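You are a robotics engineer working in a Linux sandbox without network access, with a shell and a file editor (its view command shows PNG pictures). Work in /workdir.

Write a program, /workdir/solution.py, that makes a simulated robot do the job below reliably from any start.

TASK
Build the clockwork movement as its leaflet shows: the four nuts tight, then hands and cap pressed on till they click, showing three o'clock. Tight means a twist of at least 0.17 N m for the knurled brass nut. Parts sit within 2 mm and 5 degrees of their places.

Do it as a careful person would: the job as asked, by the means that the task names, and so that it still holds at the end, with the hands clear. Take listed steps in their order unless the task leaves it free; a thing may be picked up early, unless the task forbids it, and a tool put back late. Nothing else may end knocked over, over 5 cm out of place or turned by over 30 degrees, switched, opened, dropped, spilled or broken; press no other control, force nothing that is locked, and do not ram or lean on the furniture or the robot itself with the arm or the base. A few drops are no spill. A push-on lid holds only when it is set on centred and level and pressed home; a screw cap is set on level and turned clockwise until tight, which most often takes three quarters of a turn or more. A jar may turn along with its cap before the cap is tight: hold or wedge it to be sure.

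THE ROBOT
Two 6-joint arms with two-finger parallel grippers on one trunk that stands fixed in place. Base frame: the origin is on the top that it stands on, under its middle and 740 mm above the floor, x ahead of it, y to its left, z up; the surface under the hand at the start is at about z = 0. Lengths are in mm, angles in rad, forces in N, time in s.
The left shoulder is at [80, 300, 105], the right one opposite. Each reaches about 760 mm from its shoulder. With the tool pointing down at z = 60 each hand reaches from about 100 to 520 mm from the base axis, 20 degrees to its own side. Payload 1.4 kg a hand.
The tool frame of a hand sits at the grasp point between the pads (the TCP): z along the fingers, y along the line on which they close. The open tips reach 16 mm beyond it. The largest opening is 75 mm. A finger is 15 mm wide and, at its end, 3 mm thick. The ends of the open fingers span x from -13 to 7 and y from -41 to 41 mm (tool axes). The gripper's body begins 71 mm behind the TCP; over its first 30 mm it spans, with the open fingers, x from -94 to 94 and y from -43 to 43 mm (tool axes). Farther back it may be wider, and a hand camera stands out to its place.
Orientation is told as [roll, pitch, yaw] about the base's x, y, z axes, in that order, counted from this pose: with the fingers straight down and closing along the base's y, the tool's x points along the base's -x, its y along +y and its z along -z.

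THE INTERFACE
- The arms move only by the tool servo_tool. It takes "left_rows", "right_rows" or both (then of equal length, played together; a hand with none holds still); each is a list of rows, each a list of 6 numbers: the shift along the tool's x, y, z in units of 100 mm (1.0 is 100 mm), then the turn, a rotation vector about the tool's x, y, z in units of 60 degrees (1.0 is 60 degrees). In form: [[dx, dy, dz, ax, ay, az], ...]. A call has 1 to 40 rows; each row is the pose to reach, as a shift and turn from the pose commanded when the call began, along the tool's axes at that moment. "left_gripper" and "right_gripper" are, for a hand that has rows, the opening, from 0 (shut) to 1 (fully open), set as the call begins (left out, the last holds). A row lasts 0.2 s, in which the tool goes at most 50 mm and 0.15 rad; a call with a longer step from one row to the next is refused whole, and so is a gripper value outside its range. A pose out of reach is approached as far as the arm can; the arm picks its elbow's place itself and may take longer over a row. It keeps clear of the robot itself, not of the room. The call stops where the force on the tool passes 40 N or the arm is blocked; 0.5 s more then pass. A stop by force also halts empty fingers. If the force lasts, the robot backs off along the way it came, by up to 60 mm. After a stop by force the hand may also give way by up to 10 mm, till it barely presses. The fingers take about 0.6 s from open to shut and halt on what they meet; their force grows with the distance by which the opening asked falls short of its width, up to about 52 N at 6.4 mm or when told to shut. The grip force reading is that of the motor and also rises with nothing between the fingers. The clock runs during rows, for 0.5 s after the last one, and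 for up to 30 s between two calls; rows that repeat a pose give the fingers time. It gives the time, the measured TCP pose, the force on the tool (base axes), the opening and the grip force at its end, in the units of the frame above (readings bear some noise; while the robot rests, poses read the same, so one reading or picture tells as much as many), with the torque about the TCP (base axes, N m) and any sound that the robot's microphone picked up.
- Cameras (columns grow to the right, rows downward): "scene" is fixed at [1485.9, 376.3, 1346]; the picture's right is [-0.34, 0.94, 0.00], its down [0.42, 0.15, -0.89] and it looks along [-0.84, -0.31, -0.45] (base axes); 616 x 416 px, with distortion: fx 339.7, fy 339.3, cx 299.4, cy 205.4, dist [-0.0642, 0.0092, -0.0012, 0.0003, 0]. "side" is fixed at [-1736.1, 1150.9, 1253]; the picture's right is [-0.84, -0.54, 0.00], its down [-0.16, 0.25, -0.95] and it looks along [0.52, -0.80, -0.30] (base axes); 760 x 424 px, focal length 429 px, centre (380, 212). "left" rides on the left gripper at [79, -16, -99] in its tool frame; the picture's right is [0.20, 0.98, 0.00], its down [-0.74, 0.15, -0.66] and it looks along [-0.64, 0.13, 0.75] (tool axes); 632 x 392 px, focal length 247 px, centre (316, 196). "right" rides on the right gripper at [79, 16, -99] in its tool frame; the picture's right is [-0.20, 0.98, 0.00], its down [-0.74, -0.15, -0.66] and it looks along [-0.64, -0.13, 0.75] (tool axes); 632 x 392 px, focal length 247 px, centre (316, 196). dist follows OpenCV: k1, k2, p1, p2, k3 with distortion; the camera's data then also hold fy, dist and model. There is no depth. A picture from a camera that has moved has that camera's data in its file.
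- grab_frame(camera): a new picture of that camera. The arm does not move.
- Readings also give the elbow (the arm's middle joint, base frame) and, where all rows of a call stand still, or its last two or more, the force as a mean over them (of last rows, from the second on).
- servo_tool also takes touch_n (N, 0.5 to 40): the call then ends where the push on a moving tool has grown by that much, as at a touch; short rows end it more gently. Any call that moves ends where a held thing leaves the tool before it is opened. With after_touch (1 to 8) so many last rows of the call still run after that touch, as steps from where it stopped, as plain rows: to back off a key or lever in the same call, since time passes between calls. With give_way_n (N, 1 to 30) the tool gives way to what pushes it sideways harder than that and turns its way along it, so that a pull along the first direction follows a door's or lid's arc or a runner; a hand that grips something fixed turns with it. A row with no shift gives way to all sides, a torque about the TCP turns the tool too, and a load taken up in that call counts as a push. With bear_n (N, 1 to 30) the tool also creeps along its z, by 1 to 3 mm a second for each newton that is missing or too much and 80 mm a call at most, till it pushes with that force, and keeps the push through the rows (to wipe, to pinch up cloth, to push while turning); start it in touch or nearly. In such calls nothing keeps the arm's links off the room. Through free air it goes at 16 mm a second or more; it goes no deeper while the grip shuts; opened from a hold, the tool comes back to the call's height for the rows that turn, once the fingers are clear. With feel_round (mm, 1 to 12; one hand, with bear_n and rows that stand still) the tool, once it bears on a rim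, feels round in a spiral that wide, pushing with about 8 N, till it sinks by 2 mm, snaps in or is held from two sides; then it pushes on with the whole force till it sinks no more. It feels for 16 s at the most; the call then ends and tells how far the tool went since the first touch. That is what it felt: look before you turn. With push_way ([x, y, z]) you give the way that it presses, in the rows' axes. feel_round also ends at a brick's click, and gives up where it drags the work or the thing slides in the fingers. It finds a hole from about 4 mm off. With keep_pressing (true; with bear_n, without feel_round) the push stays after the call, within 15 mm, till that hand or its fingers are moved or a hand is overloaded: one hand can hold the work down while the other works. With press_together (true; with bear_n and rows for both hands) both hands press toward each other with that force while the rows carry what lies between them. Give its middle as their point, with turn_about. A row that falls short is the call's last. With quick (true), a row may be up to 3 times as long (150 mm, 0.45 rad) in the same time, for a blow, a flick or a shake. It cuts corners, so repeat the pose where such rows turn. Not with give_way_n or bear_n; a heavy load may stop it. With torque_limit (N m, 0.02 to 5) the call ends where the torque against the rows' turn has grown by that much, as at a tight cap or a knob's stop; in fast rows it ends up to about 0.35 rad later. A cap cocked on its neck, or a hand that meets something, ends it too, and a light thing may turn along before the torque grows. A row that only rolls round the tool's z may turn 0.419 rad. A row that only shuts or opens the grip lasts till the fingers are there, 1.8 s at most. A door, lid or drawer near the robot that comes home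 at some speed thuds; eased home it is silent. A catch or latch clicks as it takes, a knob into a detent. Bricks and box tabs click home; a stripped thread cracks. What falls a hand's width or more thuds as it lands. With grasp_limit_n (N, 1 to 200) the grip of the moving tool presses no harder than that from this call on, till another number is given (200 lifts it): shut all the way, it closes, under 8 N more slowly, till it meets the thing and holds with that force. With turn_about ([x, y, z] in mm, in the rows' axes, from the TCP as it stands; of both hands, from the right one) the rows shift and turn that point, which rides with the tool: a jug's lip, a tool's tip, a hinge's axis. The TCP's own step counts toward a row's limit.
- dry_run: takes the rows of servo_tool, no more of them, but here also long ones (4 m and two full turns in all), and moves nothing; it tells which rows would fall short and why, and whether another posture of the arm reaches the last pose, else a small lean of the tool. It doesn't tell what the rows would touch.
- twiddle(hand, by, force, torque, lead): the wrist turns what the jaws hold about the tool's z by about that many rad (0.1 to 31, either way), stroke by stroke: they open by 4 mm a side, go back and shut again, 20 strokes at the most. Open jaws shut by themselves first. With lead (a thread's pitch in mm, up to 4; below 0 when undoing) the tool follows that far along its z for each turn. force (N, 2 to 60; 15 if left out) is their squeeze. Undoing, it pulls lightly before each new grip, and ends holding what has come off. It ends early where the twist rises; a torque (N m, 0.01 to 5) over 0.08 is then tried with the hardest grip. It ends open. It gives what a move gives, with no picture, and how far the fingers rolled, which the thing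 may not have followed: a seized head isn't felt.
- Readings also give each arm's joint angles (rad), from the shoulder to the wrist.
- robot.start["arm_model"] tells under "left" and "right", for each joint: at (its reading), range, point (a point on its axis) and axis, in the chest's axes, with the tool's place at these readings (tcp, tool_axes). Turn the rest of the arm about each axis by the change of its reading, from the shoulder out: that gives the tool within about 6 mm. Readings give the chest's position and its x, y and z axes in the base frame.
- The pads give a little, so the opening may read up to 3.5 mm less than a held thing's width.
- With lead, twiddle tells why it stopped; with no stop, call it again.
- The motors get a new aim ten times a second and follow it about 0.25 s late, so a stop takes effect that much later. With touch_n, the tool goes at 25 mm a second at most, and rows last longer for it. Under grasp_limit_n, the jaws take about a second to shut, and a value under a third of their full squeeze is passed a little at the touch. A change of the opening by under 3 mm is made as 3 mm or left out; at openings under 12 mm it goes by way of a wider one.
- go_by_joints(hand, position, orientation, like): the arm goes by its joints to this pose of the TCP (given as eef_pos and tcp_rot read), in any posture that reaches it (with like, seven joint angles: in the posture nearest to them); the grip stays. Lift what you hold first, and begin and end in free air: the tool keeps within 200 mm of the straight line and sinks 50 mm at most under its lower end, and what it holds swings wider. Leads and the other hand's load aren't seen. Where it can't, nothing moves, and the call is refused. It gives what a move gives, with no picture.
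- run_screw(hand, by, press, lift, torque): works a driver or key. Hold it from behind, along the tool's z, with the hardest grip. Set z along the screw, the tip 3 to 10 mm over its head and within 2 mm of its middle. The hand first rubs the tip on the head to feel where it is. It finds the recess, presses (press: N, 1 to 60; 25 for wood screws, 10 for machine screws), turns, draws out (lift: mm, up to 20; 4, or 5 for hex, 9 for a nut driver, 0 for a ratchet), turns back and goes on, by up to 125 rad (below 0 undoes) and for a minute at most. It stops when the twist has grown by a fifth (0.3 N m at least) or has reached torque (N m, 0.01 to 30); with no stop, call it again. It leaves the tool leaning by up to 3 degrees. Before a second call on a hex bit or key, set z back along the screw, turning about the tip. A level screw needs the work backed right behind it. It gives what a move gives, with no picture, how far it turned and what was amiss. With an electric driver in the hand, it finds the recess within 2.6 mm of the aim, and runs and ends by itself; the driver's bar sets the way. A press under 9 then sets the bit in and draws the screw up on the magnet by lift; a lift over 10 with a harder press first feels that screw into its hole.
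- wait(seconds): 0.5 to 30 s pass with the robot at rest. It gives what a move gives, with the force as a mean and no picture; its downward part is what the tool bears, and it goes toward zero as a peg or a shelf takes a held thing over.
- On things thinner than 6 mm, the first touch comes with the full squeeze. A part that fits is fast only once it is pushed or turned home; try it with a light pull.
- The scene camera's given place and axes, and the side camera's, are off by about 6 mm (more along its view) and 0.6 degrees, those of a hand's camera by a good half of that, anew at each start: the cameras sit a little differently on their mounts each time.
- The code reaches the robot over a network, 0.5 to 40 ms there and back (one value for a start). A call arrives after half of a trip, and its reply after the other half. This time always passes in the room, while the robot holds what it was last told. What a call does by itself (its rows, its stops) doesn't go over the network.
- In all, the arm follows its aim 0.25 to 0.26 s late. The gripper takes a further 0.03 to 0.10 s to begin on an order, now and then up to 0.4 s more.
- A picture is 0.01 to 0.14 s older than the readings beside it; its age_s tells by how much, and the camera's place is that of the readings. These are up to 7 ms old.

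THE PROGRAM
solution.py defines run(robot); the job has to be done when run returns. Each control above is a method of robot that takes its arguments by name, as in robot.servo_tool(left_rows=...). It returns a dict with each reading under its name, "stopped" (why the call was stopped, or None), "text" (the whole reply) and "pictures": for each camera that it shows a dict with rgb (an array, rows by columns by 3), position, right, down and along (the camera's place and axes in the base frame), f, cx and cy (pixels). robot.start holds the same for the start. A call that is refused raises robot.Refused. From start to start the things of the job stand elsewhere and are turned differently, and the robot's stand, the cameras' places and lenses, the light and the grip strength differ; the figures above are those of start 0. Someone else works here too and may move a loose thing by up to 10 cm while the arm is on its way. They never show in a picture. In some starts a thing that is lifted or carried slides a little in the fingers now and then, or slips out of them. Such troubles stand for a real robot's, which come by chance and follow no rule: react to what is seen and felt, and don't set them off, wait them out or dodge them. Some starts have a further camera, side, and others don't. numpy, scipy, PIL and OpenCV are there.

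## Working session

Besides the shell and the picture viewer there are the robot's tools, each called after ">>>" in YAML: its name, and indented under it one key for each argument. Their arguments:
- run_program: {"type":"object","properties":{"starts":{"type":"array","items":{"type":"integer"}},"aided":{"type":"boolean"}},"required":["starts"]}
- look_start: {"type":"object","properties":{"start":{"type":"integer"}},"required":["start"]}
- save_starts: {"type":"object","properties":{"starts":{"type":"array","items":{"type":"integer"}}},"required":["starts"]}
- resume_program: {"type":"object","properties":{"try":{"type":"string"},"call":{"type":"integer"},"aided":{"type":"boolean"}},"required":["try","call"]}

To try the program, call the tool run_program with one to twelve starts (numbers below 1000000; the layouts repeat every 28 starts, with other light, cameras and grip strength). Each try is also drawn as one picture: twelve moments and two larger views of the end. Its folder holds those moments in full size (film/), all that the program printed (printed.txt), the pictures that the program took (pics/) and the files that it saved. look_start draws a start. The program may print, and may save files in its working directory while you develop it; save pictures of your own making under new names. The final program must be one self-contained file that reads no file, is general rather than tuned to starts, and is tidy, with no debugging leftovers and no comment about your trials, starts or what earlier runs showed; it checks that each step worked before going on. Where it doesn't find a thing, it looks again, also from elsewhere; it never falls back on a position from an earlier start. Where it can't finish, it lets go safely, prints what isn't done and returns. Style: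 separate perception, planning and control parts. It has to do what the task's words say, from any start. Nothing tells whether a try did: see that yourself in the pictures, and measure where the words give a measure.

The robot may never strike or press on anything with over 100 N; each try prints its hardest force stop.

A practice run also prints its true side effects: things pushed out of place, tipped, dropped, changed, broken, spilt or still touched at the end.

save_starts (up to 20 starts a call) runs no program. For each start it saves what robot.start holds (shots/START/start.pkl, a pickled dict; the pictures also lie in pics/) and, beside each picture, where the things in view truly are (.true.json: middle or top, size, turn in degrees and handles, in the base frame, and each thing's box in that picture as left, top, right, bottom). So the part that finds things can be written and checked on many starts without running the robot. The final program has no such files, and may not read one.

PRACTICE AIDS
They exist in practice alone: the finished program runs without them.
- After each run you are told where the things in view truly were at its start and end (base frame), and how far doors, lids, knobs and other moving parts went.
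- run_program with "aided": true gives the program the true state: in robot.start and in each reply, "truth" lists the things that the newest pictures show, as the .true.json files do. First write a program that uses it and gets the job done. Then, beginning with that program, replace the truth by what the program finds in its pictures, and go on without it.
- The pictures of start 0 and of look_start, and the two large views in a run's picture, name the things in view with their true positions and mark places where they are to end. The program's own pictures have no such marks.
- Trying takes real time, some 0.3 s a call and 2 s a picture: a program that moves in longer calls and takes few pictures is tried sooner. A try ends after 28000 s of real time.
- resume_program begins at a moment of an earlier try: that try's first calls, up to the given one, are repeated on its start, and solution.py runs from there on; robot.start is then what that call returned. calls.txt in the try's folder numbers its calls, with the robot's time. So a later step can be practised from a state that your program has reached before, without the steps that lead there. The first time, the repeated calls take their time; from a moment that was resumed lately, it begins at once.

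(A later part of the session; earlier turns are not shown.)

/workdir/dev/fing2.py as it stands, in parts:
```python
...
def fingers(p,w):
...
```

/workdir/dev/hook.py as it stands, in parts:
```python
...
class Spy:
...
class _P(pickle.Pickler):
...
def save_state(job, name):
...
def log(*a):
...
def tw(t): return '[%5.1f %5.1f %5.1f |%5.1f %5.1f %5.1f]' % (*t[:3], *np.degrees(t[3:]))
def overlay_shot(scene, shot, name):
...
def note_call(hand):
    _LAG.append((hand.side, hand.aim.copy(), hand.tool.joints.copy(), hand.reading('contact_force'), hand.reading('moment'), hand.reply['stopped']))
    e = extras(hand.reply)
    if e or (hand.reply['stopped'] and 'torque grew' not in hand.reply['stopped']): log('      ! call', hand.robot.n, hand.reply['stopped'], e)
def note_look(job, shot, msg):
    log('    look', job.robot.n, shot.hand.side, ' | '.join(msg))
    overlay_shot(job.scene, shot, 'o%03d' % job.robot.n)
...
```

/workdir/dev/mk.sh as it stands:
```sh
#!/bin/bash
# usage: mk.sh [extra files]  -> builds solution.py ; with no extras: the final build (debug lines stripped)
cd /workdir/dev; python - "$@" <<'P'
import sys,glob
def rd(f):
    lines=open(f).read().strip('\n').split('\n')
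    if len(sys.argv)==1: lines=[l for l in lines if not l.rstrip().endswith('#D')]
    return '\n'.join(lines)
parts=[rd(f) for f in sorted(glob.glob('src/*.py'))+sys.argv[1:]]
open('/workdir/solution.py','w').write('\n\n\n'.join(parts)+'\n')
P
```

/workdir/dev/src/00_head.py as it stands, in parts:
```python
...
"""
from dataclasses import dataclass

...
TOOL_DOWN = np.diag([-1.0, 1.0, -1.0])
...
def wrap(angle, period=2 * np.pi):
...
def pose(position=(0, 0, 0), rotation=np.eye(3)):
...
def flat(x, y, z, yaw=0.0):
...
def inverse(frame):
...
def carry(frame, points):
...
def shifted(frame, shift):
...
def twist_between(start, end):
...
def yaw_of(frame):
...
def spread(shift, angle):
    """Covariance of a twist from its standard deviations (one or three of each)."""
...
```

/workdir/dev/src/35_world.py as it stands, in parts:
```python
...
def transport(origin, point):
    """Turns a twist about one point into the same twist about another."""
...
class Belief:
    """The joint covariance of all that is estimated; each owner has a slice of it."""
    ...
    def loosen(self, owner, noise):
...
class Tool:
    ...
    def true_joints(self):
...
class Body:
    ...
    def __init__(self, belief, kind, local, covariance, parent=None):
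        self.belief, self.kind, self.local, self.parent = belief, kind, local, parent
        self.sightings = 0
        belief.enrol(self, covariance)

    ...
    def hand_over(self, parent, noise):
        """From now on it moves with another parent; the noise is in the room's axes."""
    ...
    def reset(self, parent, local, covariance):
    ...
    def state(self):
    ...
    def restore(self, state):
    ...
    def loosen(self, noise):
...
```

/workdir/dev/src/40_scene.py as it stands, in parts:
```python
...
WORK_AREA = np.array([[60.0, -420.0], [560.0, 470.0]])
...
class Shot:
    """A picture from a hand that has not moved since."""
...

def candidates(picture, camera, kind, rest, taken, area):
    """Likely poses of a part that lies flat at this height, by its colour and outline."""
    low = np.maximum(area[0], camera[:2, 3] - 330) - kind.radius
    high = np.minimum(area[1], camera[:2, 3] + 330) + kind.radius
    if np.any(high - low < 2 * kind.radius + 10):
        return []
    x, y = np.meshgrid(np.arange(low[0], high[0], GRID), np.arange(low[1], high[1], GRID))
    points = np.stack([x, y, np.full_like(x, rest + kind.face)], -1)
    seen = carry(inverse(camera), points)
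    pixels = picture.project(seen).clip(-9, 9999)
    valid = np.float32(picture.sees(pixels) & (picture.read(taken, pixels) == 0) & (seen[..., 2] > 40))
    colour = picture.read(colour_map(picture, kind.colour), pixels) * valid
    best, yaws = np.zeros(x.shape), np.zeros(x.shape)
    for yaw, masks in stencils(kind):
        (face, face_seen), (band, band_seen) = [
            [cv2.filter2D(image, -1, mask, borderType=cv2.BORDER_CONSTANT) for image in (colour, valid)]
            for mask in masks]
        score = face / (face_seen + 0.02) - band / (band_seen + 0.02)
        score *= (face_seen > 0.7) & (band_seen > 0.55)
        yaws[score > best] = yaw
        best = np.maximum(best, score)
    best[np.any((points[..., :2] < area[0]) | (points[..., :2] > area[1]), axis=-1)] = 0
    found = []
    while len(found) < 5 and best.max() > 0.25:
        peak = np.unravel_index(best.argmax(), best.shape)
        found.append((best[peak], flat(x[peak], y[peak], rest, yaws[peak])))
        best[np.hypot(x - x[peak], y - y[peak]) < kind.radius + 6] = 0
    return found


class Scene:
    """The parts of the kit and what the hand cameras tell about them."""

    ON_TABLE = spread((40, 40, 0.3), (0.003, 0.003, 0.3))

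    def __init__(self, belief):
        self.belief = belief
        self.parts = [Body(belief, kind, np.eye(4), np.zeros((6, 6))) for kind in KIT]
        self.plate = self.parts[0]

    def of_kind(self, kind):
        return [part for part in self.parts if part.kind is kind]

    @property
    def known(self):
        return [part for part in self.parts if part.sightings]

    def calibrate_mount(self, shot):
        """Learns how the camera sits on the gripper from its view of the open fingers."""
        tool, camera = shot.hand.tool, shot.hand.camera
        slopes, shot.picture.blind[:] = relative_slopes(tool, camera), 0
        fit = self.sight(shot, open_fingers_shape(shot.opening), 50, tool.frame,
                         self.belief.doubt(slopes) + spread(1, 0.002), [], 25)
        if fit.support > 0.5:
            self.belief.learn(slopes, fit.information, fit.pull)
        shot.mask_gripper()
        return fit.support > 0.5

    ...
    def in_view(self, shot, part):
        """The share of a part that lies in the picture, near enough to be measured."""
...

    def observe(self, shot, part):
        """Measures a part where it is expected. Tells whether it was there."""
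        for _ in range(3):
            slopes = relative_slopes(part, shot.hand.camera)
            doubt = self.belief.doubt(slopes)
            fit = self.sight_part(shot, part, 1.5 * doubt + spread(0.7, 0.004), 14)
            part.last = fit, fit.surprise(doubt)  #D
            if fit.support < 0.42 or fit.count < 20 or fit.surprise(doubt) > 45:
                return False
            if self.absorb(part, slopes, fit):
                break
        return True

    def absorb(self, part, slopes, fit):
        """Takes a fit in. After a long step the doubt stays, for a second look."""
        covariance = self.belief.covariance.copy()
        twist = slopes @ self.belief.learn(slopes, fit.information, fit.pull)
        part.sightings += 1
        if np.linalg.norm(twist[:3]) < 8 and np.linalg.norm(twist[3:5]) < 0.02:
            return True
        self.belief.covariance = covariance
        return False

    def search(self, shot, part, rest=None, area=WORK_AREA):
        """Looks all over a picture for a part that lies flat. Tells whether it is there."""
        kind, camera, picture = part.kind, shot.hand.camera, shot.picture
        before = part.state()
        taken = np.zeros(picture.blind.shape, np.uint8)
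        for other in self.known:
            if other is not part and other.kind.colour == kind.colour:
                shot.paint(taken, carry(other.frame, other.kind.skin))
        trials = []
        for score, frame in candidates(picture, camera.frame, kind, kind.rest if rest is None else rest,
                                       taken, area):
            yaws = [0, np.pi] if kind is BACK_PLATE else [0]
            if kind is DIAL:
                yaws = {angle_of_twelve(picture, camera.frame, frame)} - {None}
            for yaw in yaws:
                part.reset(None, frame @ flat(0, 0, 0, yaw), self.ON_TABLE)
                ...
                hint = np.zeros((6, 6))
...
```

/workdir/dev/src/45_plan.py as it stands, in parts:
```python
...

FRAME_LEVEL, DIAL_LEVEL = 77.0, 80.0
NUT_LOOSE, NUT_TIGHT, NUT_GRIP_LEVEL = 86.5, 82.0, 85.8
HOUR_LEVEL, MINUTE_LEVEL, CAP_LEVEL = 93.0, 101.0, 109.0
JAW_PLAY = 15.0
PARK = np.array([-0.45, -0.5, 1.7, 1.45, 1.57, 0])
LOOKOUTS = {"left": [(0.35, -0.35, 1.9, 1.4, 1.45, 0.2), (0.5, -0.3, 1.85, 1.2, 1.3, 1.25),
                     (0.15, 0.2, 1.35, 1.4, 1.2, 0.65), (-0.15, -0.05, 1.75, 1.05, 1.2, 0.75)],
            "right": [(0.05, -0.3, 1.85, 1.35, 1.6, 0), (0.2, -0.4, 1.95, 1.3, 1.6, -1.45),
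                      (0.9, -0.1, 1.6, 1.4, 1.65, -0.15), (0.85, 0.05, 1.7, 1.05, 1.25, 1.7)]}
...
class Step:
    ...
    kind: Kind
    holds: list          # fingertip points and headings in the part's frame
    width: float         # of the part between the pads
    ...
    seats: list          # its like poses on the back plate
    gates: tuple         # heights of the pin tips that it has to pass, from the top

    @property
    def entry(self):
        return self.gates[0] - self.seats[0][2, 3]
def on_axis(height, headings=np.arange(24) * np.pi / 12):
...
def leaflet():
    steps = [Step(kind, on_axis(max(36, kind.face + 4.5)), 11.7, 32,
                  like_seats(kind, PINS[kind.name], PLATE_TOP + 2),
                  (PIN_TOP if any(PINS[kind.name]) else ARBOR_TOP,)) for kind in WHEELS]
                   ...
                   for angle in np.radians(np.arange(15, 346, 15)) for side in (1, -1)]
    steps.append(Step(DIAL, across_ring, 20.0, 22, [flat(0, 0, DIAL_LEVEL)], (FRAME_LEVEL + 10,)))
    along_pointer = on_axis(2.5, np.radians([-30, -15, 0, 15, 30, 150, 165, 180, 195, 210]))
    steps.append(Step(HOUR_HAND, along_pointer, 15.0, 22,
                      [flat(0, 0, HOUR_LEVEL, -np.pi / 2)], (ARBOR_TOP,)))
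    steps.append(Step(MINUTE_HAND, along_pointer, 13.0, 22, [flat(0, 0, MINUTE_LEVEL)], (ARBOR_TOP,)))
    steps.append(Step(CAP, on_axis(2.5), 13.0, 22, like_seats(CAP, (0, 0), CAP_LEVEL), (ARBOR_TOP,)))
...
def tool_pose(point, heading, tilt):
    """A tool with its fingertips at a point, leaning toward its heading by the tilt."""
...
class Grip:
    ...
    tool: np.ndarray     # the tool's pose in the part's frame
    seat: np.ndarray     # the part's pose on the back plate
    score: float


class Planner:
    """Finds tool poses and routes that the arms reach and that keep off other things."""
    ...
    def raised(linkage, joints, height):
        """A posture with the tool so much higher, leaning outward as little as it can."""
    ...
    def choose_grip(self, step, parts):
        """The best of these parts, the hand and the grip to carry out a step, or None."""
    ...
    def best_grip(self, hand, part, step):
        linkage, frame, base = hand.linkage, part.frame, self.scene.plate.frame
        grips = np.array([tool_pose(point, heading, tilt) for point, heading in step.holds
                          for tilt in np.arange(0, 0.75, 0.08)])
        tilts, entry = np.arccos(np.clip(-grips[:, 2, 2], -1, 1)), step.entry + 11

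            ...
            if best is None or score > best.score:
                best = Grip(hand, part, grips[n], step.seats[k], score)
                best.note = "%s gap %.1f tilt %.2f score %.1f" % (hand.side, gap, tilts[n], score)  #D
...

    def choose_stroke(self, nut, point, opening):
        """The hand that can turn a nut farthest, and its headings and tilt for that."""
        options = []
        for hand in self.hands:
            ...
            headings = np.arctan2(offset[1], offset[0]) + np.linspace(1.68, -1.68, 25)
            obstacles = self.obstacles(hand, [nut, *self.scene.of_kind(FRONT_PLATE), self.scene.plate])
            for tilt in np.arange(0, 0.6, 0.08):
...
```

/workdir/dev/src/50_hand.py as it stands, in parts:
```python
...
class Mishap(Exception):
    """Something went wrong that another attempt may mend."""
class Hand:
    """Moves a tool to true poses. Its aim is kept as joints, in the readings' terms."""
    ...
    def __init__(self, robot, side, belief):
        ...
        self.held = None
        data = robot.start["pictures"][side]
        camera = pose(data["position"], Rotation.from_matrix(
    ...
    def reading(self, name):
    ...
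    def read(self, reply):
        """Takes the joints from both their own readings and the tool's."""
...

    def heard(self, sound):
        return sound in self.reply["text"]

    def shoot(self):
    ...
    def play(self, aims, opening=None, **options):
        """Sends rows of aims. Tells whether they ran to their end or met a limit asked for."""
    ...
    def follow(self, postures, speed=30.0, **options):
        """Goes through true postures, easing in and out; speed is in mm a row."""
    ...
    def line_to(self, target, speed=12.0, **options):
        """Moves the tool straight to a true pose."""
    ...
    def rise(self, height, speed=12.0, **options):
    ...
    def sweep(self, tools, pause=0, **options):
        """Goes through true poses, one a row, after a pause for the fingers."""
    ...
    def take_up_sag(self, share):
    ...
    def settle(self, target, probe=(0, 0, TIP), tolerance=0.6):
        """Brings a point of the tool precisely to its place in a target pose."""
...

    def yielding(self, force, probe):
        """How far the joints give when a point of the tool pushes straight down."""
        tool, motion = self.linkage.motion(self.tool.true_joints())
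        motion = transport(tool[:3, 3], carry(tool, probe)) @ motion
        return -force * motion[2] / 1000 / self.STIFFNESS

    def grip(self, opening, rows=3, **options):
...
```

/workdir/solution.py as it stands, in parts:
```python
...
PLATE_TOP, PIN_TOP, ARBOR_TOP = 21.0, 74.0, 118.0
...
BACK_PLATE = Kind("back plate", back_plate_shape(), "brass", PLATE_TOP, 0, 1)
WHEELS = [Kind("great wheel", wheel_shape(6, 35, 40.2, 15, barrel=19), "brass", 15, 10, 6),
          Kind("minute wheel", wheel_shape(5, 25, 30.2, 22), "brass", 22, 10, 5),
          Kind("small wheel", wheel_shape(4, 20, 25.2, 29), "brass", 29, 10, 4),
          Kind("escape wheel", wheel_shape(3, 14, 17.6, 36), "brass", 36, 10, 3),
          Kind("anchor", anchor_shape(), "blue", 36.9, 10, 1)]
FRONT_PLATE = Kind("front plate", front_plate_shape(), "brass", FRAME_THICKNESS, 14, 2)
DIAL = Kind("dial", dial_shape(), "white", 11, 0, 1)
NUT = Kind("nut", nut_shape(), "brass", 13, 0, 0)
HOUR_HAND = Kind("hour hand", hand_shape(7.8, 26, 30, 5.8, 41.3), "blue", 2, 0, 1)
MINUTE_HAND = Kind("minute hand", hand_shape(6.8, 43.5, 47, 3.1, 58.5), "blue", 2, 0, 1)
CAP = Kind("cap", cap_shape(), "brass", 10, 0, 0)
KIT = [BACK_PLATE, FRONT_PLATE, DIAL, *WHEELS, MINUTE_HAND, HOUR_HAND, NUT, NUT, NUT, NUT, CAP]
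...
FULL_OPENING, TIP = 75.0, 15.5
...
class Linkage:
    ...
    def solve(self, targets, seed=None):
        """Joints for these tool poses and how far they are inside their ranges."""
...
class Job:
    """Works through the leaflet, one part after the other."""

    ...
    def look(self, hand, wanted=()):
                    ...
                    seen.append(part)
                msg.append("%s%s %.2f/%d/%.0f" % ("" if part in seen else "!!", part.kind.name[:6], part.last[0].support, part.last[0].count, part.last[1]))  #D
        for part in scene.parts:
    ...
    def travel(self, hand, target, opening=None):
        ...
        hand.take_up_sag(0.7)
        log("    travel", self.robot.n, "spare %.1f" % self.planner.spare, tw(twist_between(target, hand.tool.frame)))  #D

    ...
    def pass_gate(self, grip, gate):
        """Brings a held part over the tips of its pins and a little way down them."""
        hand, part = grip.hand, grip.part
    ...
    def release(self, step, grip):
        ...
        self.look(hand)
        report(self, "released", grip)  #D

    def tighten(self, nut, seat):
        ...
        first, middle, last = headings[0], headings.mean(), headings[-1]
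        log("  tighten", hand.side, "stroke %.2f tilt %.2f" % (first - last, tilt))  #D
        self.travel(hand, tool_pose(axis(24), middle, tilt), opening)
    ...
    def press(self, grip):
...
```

```bash
cd /workdir/dev; python - <<'E'
s=open('src/45_plan.py').read()
s=s.replace("NUT_LOOSE, NUT_TIGHT, NUT_GRIP_LEVEL = 86.5, 82.0, 85.8","NUT_LOOSE, NUT_TIGHT, NUT_GRIP_LEVEL = 86.0, 80.5, 85.8")
s=s.replace("FRAME_LEVEL, DIAL_LEVEL = 77.0, 80.0","WHEEL_LEVEL, FRAME_LEVEL, DIAL_LEVEL = 22.3, 77.0, 80.4")
s=s.replace("PLATE_TOP + 2),","WHEEL_LEVEL),")
s=s.replace("= 93.0, 101.0, 109.0","= 91.6, 100.5, 109.0")
s=s.replace("""    gates: tuple         # heights of the pin tips that it has to pass, from the top
""","""    gates: tuple         # heights of the pin tips that it has to pass, from the top
    grip: object = None  # the grip that was last used for it
    fast: bool = False   # whether it is screwed tight or has clicked
""")
s=s.replace("holds: list          # fingertip points and headings in the part's frame","holds: list          # the left hand's fingertip points and headings in the part's frame")
s=s.replace("""    along_pointer = on_axis(2.5, np.radians([-30, -15, 0, 15, 30, 150, 165, 180, 195, 210]))
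""","""    pointer_in_view = on_axis(2.5, np.radians([-7, 150, 165, 180, 195, 210]))
""").replace("along_pointer, 15.0","pointer_in_view, 14.2").replace("along_pointer, 13.0, 22, [","pointer_in_view, 12.4, 22,\n                      [")
s=s.replace("across_ring, 20.0","across_ring, 19.5")
s=s.replace("""        grips = np.array([tool_pose(point, heading, tilt) for point, heading in step.holds
                          for tilt in np.arange(0, 0.75, 0.08)])
""","""        mirror = 1 if hand.side == "left" else -1
        grips = np.array([tool_pose(point * (1, mirror, 1), heading * mirror, tilt)
                          for point, heading in step.holds for tilt in np.arange(0, 0.75, 0.08)])
""")
s=s.replace("""    seat: np.ndarray     # the part's pose on the back plate
    score: float
""","""    base: Body           # what takes the part; None for the table
    seat: np.ndarray     # the part's pose on the base
    score: float

    def place(self):
        return self.base.frame @ self.seat if self.base else self.seat

    def offset(self):
        \"\"\"The part's twist from its place.\"\"\"
        return twist_between(self.place(), self.part.frame)

    def over_place(self, height, yaw=0.0):
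        \"\"\"The tool's pose that holds the part so high over its place, and so turned.\"\"\"
        return self.place() @ flat(0, 0, height, yaw) @ inverse(self.part.local)
""")
s=s.replace("Grip(hand, part, grips[n], step.seats[k], score)","Grip(hand, part, grips[n], self.scene.plate, step.seats[k], score)")
s=s.replace("""    def choose_stroke(self, nut, point, opening):
        \"\"\"The hand that can turn a nut farthest, and its headings and tilt for that.\"\"\"
""","""    def choose_stroke(self, part, point, opening):
        \"\"\"The hand that best works round a point from above, its headings and its tilt.\"\"\"
""").replace("[nut, *self.scene.of_kind(FRONT_PLATE), self.scene.plate])","[part, self.scene.plate, *self.scene.of_kind(FRONT_PLATE)])")
open('src/45_plan.py','w').write(s)

s=open('src/40_scene.py').read()
s=s.replace('''    def observe(self, shot, part):
        """Measures a part where it is expected. Tells whether it was there."""''','''    def observe(self, shot, part, least=0.42):
        """Measures a part where it is expected. Tells whether it was there."""''').replace("fit.support < 0.42 or","fit.support < least or")
s=s.replace('''    def absorb(self''','''    def observe_near(self, shot, part):
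        """Measures a part that may have been nudged or has slid in the fingers."""
        before = part.state()
        part.loosen(self.SLID if isinstance(part.parent, Tool) else self.NUDGED)
        if self.observe(shot, part, 0.52):
            return True
        part.restore(before)
        return False

    def absorb(self''')
s=s.replace('''    ON_TABLE = spread((40, 40, 0.3), (0.003, 0.003, 0.3))
''','''    ON_TABLE = spread((40, 40, 0.3), (0.003, 0.003, 0.3))
    NUDGED = spread((6, 6, 1), (0.005, 0.005, 0.12))
    SLID = spread(4, 0.12)
''')
s=s.replace("if other is not part and other.kind.colour == kind.colour:","if part not in (other, other.parent) and other.kind.colour == kind.colour:")
s=s.replace('''    def search(self, shot, part, rest=None, area=WORK_AREA):''','''    def search(self, shot, part):''')
s=s.replace('''        for score, frame in candidates(picture, camera.frame, kind, kind.rest if rest is None else rest,
                                       taken, area):''','''        rests = {kind.rest, 0} if part.lost else {kind.rest}
        for score, frame in sum((candidates(picture, camera.frame, kind, rest, taken)
                                 for rest in rests), []):''')
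s=s.replace("def candidates(picture, camera, kind, rest, taken, area):","def candidates(picture, camera, kind, rest, taken):").replace("""    low = np.maximum(area[0], c""","""    area = WORK_AREA
    low = np.maximum(area[0], c""")
s=s.replace('''    def calibrate_mount(self''','''    def forget(self, part):
        """A part is no longer where it was thought to be."""
        part.reset(None, part.frame, self.ON_TABLE)
        part.sightings, part.lost = 0, True

    def calibrate_mount(self''')
s=s.replace("return [part for part in self.parts if part.sightings]","""return [part for part in self.parts
                if part.sightings and (part.parent is not self.plate or self.plate.sightings)]""")
open('src/40_scene.py','w').write(s)
s=open('src/35_world.py').read()
s=s.replace("""        self.sightings = 0
""","""        self.sightings, self.lost = 0, False
""")
open('src/35_world.py','w').write(s)
s=open('src/00_head.py').read()
s=s.replace("import dataclass","import dataclass, replace")
open('src/00_head.py','w').write(s)
s=open('src/50_hand.py').read()
s=s.replace('''    def heard(self, sound):
        return sound in self.reply["text"]
''','''    def heard(self, *sounds):
        return any(sound in str(self.reply.get("heard")) for sound in sounds)
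''')
s=s.replace('''    def yielding(self, force, probe):
        """How far the joints give when a point of the tool pushes straight down."""
        tool, motion = self.linkage.motion(self.tool.true_joints())
        motion = transport(tool[:3, 3], carry(tool, probe)) @ motion
        return -force * motion[2] / 1000 / self.STIFFNESS
''','''    def press(self, probe, most, way):
        """Pushes down with a point of the tool, harder and harder, till something snaps in.

        The aim is set as far beyond the pose as each joint gives under such a push, so
        that the push is straight. Tells whether the snap came within this force and way.
        """
        tool, motion = self.linkage.motion(self.tool.true_joints())
        give = -(transport(tool[:3, 3], carry(tool, probe)) @ motion)[2] / 1000 / self.STIFFNESS
        rest, snapped = self.tool.joints + self.lead, False
        for force in np.arange(4, most + 1, 4):
            self.play([rest + give * (force - less) for less in (2.5, 1, 0, 0)])
            snapped = self.heard("snap", "click")
            log("    press", self.robot.n, force, tw(twist_between(tool, self.tool.frame)), self.reading("contact_force"), self.opening)  #D
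            if snapped or tool[2, 3] - self.tool.frame[2, 3] > way:
                break
        for share in (0.3, 0.0):
            self.play([*np.linspace(self.aim, self.tool.joints + self.lead + give * force * share, 4)[1:]])
            snapped |= self.heard("snap", "click")
            log("    eased", self.robot.n, tw(twist_between(tool, self.tool.frame)), self.reading("contact_force"), self.opening)  #D
        return snapped
''')
open('src/50_hand.py','w').write(s)
E
cat > src/60_job.py <<'E'
# =============================================================================
# Control: the job
# =============================================================================

PRESSED = (HOUR_HAND, MINUTE_HAND, CAP)
TIGHT_TWIST = 0.25


class Job:
    """Works through the leaflet, one part after the other."""

    def __init__(self, robot):
        self.robot, self.belief = robot, Belief()
        self.hands = [Hand(robot, side, self.belief) for side in ("left", "right")]
        self.scene = Scene(self.belief)
        self.planner = Planner(self.scene, self.hands)
        self.plate, self.steps = self.scene.plate, leaflet()
        self.busy = None

    # ------------------------------------------------------------------ moving

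    def park(self):
        if self.busy:
            self.busy.follow(self.planner.route(self.busy, PARK, self.busy.opening))
        self.busy = None

    def go(self, hand, posture, opening=None):
        """Takes a hand to a posture, after the other one has made room."""
        if hand is not self.busy:
            self.park()
        self.busy = hand
        route = self.planner.route(hand, posture, hand.opening if opening is None else opening)
        hand.follow(route, opening=opening)
        hand.take_up_sag(0.7)

    def travel(self, hand, target, opening=None):
        posture, margin = hand.linkage.solve(target)
        if margin < 0:
            raise Mishap("a pose is out of reach")
        self.go(hand, posture, opening)
        log("    travel", self.robot.n, "spare %.1f" % self.planner.spare, tw(twist_between(target, hand.tool.frame)))  #D

    # ------------------------------------------------------------------ looking

    def look(self, hand, needed=(), sought=()):
        """Measures the parts in a new picture. Returns the needed ones that it lacks."""
        shot, scene, seen = hand.shoot(), self.scene, []
        note_before(self, shot)  #D
        msg = []  #D
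        if hand.held:
            hand.held.loosen(spread(0.5, 0.01))
        for part in sorted(scene.known, key=lambda part: -part.kind.radius):
            if part in needed or scene.in_view(shot, part) > 0.3:
                if scene.observe(shot, part):
                    seen.append(part)
                msg.append("%s%s %.2f/%d/%.0f" % ("" if part in seen else "!!", part.kind.name[:6], part.last[0].support, part.last[0].count, part.last[1]))  #D
        seen += [part.parent for part in seen if part.kind in (FRONT_PLATE, DIAL)]
        lacking = [part for part in needed if part not in seen and not scene.observe_near(shot, part)]
        msg += ["NEAR %s %s %.2f" % (part.kind.name, part not in lacking, part.last[0].support) for part in needed if part not in seen]  #D
        for part in sought:
            if not part.sightings and scene.search(shot, part):
                msg.append("+%s %.2f" % (part.kind.name, max(t[3].support for t in scene.trials)))  #D
                pass  #D
        note_look(self, shot, msg, any(part not in seen for part in needed) or bool(sought))  #D
        return lacking

    def survey(self):
        """Calibrates both cameras and looks over the table for the whole kit."""
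        for hand in self.hands:
            self.scene.calibrate_mount(Shot(hand, self.robot.start["pictures"][hand.side]))
        for hand in self.hands:
            hand.rise(70)
            for k, posture in enumerate(LOOKOUTS[hand.side]):
                hand.follow([np.array(posture)], opening=0)
                kinds = [BACK_PLATE] + (WHEELS * (self.plate.sightings > 0) if hand.side == "left"
                                        else [FRONT_PLATE, DIAL] + KIT[8:] * (k > 0))
                self.look(hand, sought=[part for part in self.scene.parts if part.kind in kinds])
            hand.follow([PARK])

    def find(self, parts):
        """Looks for parts from all lookouts, and then again from beside them."""
        side = "left" if parts[0].kind in (BACK_PLATE, *WHEELS) else "right"
        for change in (0, (0.25, 0.1, 0, -0.1, 0, 0.3), (-0.25, 0.15, -0.1, 0, 0.1, -0.3)):
            for hand in sorted(self.hands, key=lambda hand: hand.side != side):
                for posture in LOOKOUTS[hand.side]:
                    self.go(hand, np.add(posture, change), 0)
                    self.look(hand, sought=parts)
                    if any(part.sightings for part in parts):
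                        return
        raise Mishap(f"the {parts[0].kind.name} is nowhere to be seen")

    # ------------------------------------------------------------------ taking and placing

    def plan(self, step):
        if not self.plate.sightings:
            self.find([self.plate])
        loose = [part for part in self.scene.of_kind(step.kind) if part.parent is None]
        if not any(part.sightings for part in loose):
            self.find(loose)
        step.grip = self.planner.choose_grip(step, [part for part in loose if part.sightings])
        if step.grip is None:
            raise Mishap(f"the {step.kind.name} is out of reach")
        log(step.kind.name, step.grip.note)  #D

    def take(self, step):
        """Closes the fingers on a part, after a look whether it is still there."""
        grip = step.grip
        hand, part, expected = grip.hand, grip.part, grip.part.frame
        self.travel(hand, shifted(expected @ grip.tool, Z * step.lift), step.width + JAW_PLAY)
        if self.look(hand, [part]):
            self.scene.forget(part)
            self.look(hand, sought=[part])
        if not part.sightings or np.linalg.norm(twist_between(expected, part.frame)[:3]) > 12:
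            raise Mishap(f"the {part.kind.name} has been moved")
        hand.settle(shifted(part.frame @ grip.tool, Z * (step.lift - 8)), tolerance=1.0)
        hand.rise(8 - step.lift, 6)
        above = hand.tool.frame[2, 3] - (part.frame @ grip.tool)[2, 3]
        log("    at grip", tw(twist_between(part.frame @ grip.tool, hand.tool.frame)))  #D
        if above > 5:
            raise Mishap("something is in the fingers' way")
        if above > 0.8:
            hand.rise(-above, 3)
        hand.grip(0)
        log("    width", hand.opening, tw(twist_between(part.frame @ grip.tool, hand.tool.frame)))  #D
        if abs(hand.opening - step.width) > 2.8:
            raise Mishap(f"the fingers did not close on the {part.kind.name}")
        part.hand_over(hand.tool, spread(1.0, (0.02, 0.02, 0.1)))
        hand.held = part

    def look_with_load(self, grip):
        lacking = self.look(grip.hand, list(filter(None, (grip.base, grip.part))))
        if grip.base in lacking:
            self.scene.forget(grip.base)
            raise Mishap("the back plate has been moved")

    def enter(self, grip, entry):
        """Brings a held part over the tips of its pins and a little way down them."""
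        hand = grip.hand
        self.travel(hand, grip.over_place(entry + 11))
        for _ in range(4):
            self.look_with_load(grip)
            hand.settle(grip.over_place(entry + 3), grip.part.local[:3, 3])
            hand.rise(-11, 3)
            report(self, "gate", grip)  #D
            if grip.offset()[2] < entry - 2.5:
                return
            hand.rise(12)
        raise Mishap(f"the {grip.part.kind.name} does not go on its pin")

    def lower(self, grip, height, slack):
        """Slides a held part down to this height over its place, wiggling it if it sticks."""
        hand = grip.hand
        way = grip.offset()[2] - height
        if way > 8:
            hand.rise(4 - way, 5, touch_n=10)
        hand.rise(max(height - grip.offset()[2] - 4, -10), 3)
        report(self, "lowered", grip)  #D
        for reach in (1.0, 2.0, 3.5):
            if grip.offset()[2] < height + slack:
                return
            yaw, level = reach * 2 / max(grip.part.kind.radius, 30), grip.offset()[2]
            hand.line_to(grip.over_place(level + 3), 4)
            self.look_with_load(grip)
            hand.sweep([grip.over_place(level - 4, yaw * np.sin(phase))
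                        for phase in np.linspace(0, 2 * np.pi, 17)])
            hand.line_to(grip.over_place(max(height - 4, grip.offset()[2] - 10)), 3)
            report(self, "wiggled", grip)  #D
        if grip.offset()[2] >= height + slack:
            raise Mishap(f"the {grip.part.kind.name} sticks on its way down")

    def let_go(self, step, grip):
        hand, part = grip.hand, grip.part
        grip.tool = inverse(part.local)
        part.hand_over(grip.base, spread(0.7, (0.01, 0.01, 0.06)))
        hand.held = None
        hand.grip(step.width + JAW_PLAY - 2)
        hand.rise(max(step.entry - 15, 22) if grip.base else step.lift)
        self.look(hand, [part])
        report(self, "released", grip)  #D

    def place(self, step):
        """Fetches the part of a step and sets it in its place."""
        self.plan(step)
        grip = step.grip
        self.take(step)
        self.origin = grip.part.frame
        grip.hand.rise(step.lift, 6)
        self.look(grip.hand, [grip.part])
        log("    in tool", tw(twist_between(inverse(grip.tool), grip.part.local)))  #D
        self.enter(grip, step.entry)
        for gate in step.gates[1:]:
            level = gate - grip.seat[2, 3]
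            grip.hand.line_to(grip.over_place(level + 4), 5, touch_n=10)
            self.look_with_load(grip)
            grip.hand.line_to(grip.over_place(level + 3), 3)
        self.lower(grip, 0, 5.0 if step.kind in PRESSED else 2.0)
        if step.kind in PRESSED:
            step.fast = grip.hand.press(grip.part.local[:3, 3], 28, 6)
        self.let_go(step, grip)

    def put_back(self, step):
        """Returns a held part to where it was taken from."""
        grip = replace(step.grip, base=None, seat=self.origin)
        hand = grip.hand
        if np.linalg.norm(step.grip.offset()[:2]) < 8:
            hand.rise(max(step.entry + 8 - step.grip.offset()[2], 0), 6)
        self.enter(grip, step.lift - 8)
        self.lower(grip, 0, 4.0)
        self.let_go(step, grip)

    def recover(self, step):
        """Gets the busy hand empty and clear of things after a mishap."""
        hand = self.busy
        if hand is None:
            return
        if hand.held and hand.opening < step.width - 4:
            self.scene.forget(hand.held)
            hand.held = None
        if hand.held:
            self.put_back(step)
        else:
            hand.grip(max(hand.opening, step.width) + 8)
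            hand.follow([self.planner.raised(hand.linkage, hand.posture, 35)], 12)

    # ------------------------------------------------------------------ making fast

    def tighten(self, step):
        """Runs a nut down stroke by stroke till a second, slow stroke proves it tight."""
        nut, opening = step.grip.part, 36.0

        def axis(height=0.0):
            return carry(self.plate.frame, (*step.grip.seat[:2, 3], NUT_GRIP_LEVEL + height))

        def heading():
            return middle + wrap(yaw_of(hand.goal @ pose(rotation=TOOL_DOWN)) - middle)

        def arc(start, end, pace, sink=0.0):
            shares = np.linspace(0, 1, 2 + int(abs(end - start) / pace))[1:]
            return [tool_pose(axis(-sink * share), start + (end - start) * share, tilt)
                    for share in shares]

        def stroke(start, end, pace):
            hand.sweep(arc(heading(), start, 0.14), 2, opening=opening)
            free = hand.sweep(arc(start, end, pace, 1.0), 3, opening=0, torque_limit=TIGHT_TWIST)
            log("    stroke", self.robot.n, free, "%.2f" % (start - heading()), "tip", (carry(hand.tool.frame, (4 * np.sin(tilt) - 1, 0, TIP)) - axis()).round(1), hand.reading("contact_force"), hand.reading("moment"), hand.opening)  #D
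            if abs(hand.opening - step.width) > 2.8:
                raise Mishap("the fingers lost the nut")
            return not free and start - heading() < 0.2, start - heading()

        hand, headings, tilt = self.planner.choose_stroke(nut, axis(), opening)
        if len(headings) < 5:
            raise Mishap("a nut is out of reach")
        first, middle, last = headings[0], headings.mean(), headings[-1]
        log("  tighten", hand.side, "stroke %.2f tilt %.2f" % (first - last, tilt))  #D
        self.travel(hand, tool_pose(axis(24), middle, tilt), opening)
        self.look(hand, [self.plate])
        hand.settle(tool_pose(axis(16), middle, tilt), tolerance=1.0)
        hand.rise(-16, 6)
        turned = 0.0
        while turned < 55 and not step.fast:
            _, angle = stroke(first, last, 0.14)
            turned += max(angle, 0.5)
            if hand.reply["stopped"]:
                step.fast = stroke(middle, max(middle - 0.6, last), 0.03)[0]
        hand.grip(opening)
        hand.line_to(tool_pose(axis(22), heading(), tilt))
        step.grip.seat = flat(*step.grip.seat[:2, 3], NUT_TIGHT)
        nut.reset(self.plate, step.grip.seat, spread((0.5, 0.5, 2.5), 0.01))
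        self.look(hand, [nut])
        log("    nut at", nut.local[:3, 3], "turned %.1f" % turned)  #D

    def press_from_above(self, step):
        """Presses a hand's hub, with the arbor between the fingertips, or the cap's top."""
        part = step.grip.part
        opening, top = (0.0, 12.0) if step.kind is CAP else (7.5, 8.0)

        def point(height):
            return carry(self.plate.frame, Z * (part.local[2, 3] + top + height))

        hand, headings, tilt = self.planner.choose_stroke(part, point(20), opening)
        if not len(headings):
            raise Mishap(f"the {part.kind.name} is out of reach")
        heading, clear = headings.mean(), max(ARBOR_TOP + 3 - part.local[2, 3] - top, 4)
        self.travel(hand, tool_pose(point(clear + 10), heading, tilt), opening)
        self.look(hand, [self.plate])
        hand.settle(tool_pose(point(clear), heading, tilt))
        hand.rise(-clear - 2, 3)
        step.fast = hand.press((0, 0, TIP), 32, 8)
        hand.rise(clear + 18, 6)
        part.loosen(spread((0.2, 0.2, 2), 0.03))
        self.look(hand, [part])
        report(self, "pressed", step.grip)  #D

    # ------------------------------------------------------------------ the leaflet

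    def is_placed(self, step):
        return step.grip is not None and step.grip.part.parent is self.plate

    def carry_out(self, step):
        for _ in range(6):
            try:
                if not self.is_placed(step):
                    self.place(step)
                if step.kind is NUT and not step.fast:
                    self.tighten(step)
                if step.kind in PRESSED and not step.fast:
                    self.press_from_above(step)
                if step.fast or step.kind not in (NUT, *PRESSED):
                    return
            except Mishap as mishap:
                print(f"{step.kind.name}: {mishap}")
                log("MISHAP", self.robot.n, mishap); save_state(self, "m%d" % self.robot.n)  #D
                self.recover(step)
        raise Mishap(f"the {step.kind.name} could not be fitted")
E
python - <<'E'
s=open('/workdir/dev/hook.py').read()
s=s[:s.index('def note_look')]+'''_PRE = [None]; _TRUE = {}
def note_before(job, shot):
    import io
    f = io.BytesIO(); _P(f).dump((job.robot.n, job)); _PRE[0] = f.getvalue()
def note_look(job, shot, msg, keep):
    n = job.robot.n
    log('    look', n, shot.hand.side, ' | '.join(msg))
    overlay_shot(job.scene, shot, 'o%03d' % n)
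    if keep:
        open('pre%03d.pkl' % n, 'wb').write(_PRE[0]); cv2.imwrite('raw%03d_%s.png' % (n, shot.hand.side), shot.picture.rgb[..., ::-1])
    T = job.robot.log[-1][3].get('truth')
    if T:
        T = T['things'] if isinstance(T, dict) else T
        ch = []
        for t in T:
            v = (*t['centre'], t['yaw'], t['tilt']); old = _TRUE.setdefault(t['name'], [])
            if 'nut' in t['name']: v = (*v[:3], 0, v[4])
            if old and not any(np.abs(np.subtract(v, o)).max() < 2.5 for o in (old if 'nut' in t['name'] else old[-1:])): ch.append('%s %s' % (t['name'].split()[-2][:5] + t['name'].split()[-1][:2], [int(x) for x in v])); old.append(v)
            if not old or ('nut' in t['name'] and n < 25): old.append(v)
        if ch: log('      true:', *ch)
def report(job, tag, g):
    h = g.hand
    log('   ', tag, job.robot.n, 't %.0f' % h.reply['time_s'], tw(g.offset()), 'F', h.reading('contact_force'), 'w', h.opening)
def finish(job):
    pickle.dump(job.robot.log, open('calls.pkl', 'wb'))
def steps_from(job, first, last=99):
    try:
        for k, step in enumerate(job.steps):
            if first <= k <= last:
                job.carry_out(step); save_state(job, 's%d' % k)
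        job.park(); log('FINISHED', [s.fast for s in job.steps[6:]])
    except Exception: log(traceback.format_exc())
    finally: finish(job)
'''
open('/workdir/dev/hook.py','w').write(s)
E
cat > x1.py <<'E'
def run(robot):
    job = Job(Spy(robot)); job.survey(); save_state(job, 'survey')
    log('missing', [p.kind.name for p in job.scene.parts if not p.sightings])
    steps_from(job, 0)
E
./mk.sh hook.py x1.py; python -c "import ast;ast.parse(open('/workdir/solution.py').read())"; python t4.py 4 8 26 | grep -E "hand|cap|^[0-9]"
```

```text
4 [307. 107.]
    escape wheel left gap 10.3 tilt 0.08 score 16.2  0.1s
    hour hand left gap 4.1 tilt 0.08 score 10.8  0.2s
    minute hand left gap 3.3 tilt 0.08 score 9.6  0.1s
    cap left gap 6.5 tilt 0.08 score 14.0  2.1s
8 [331. 100.]
    escape wheel left gap 9.2 tilt 0.16 score 15.5  0.1s
    hour hand left gap 4.1 tilt 0.08 score 10.0  0.2s
    minute hand left gap 3.3 tilt 0.08 score 9.6  0.1s
    cap right gap 5.9 tilt 0.48 score 9.1  4.0s
26 [288. 113.]
    escape wheel left gap 10.2 tilt 0.08 score 16.1  0.1s
    hour hand left gap 4.1 tilt 0.08 score 11.0  0.2s
    minute hand left gap 3.3 tilt 0.00 score 6.4  0.2s
    cap left gap 6.5 tilt 0.08 score 13.9  2.2s
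```

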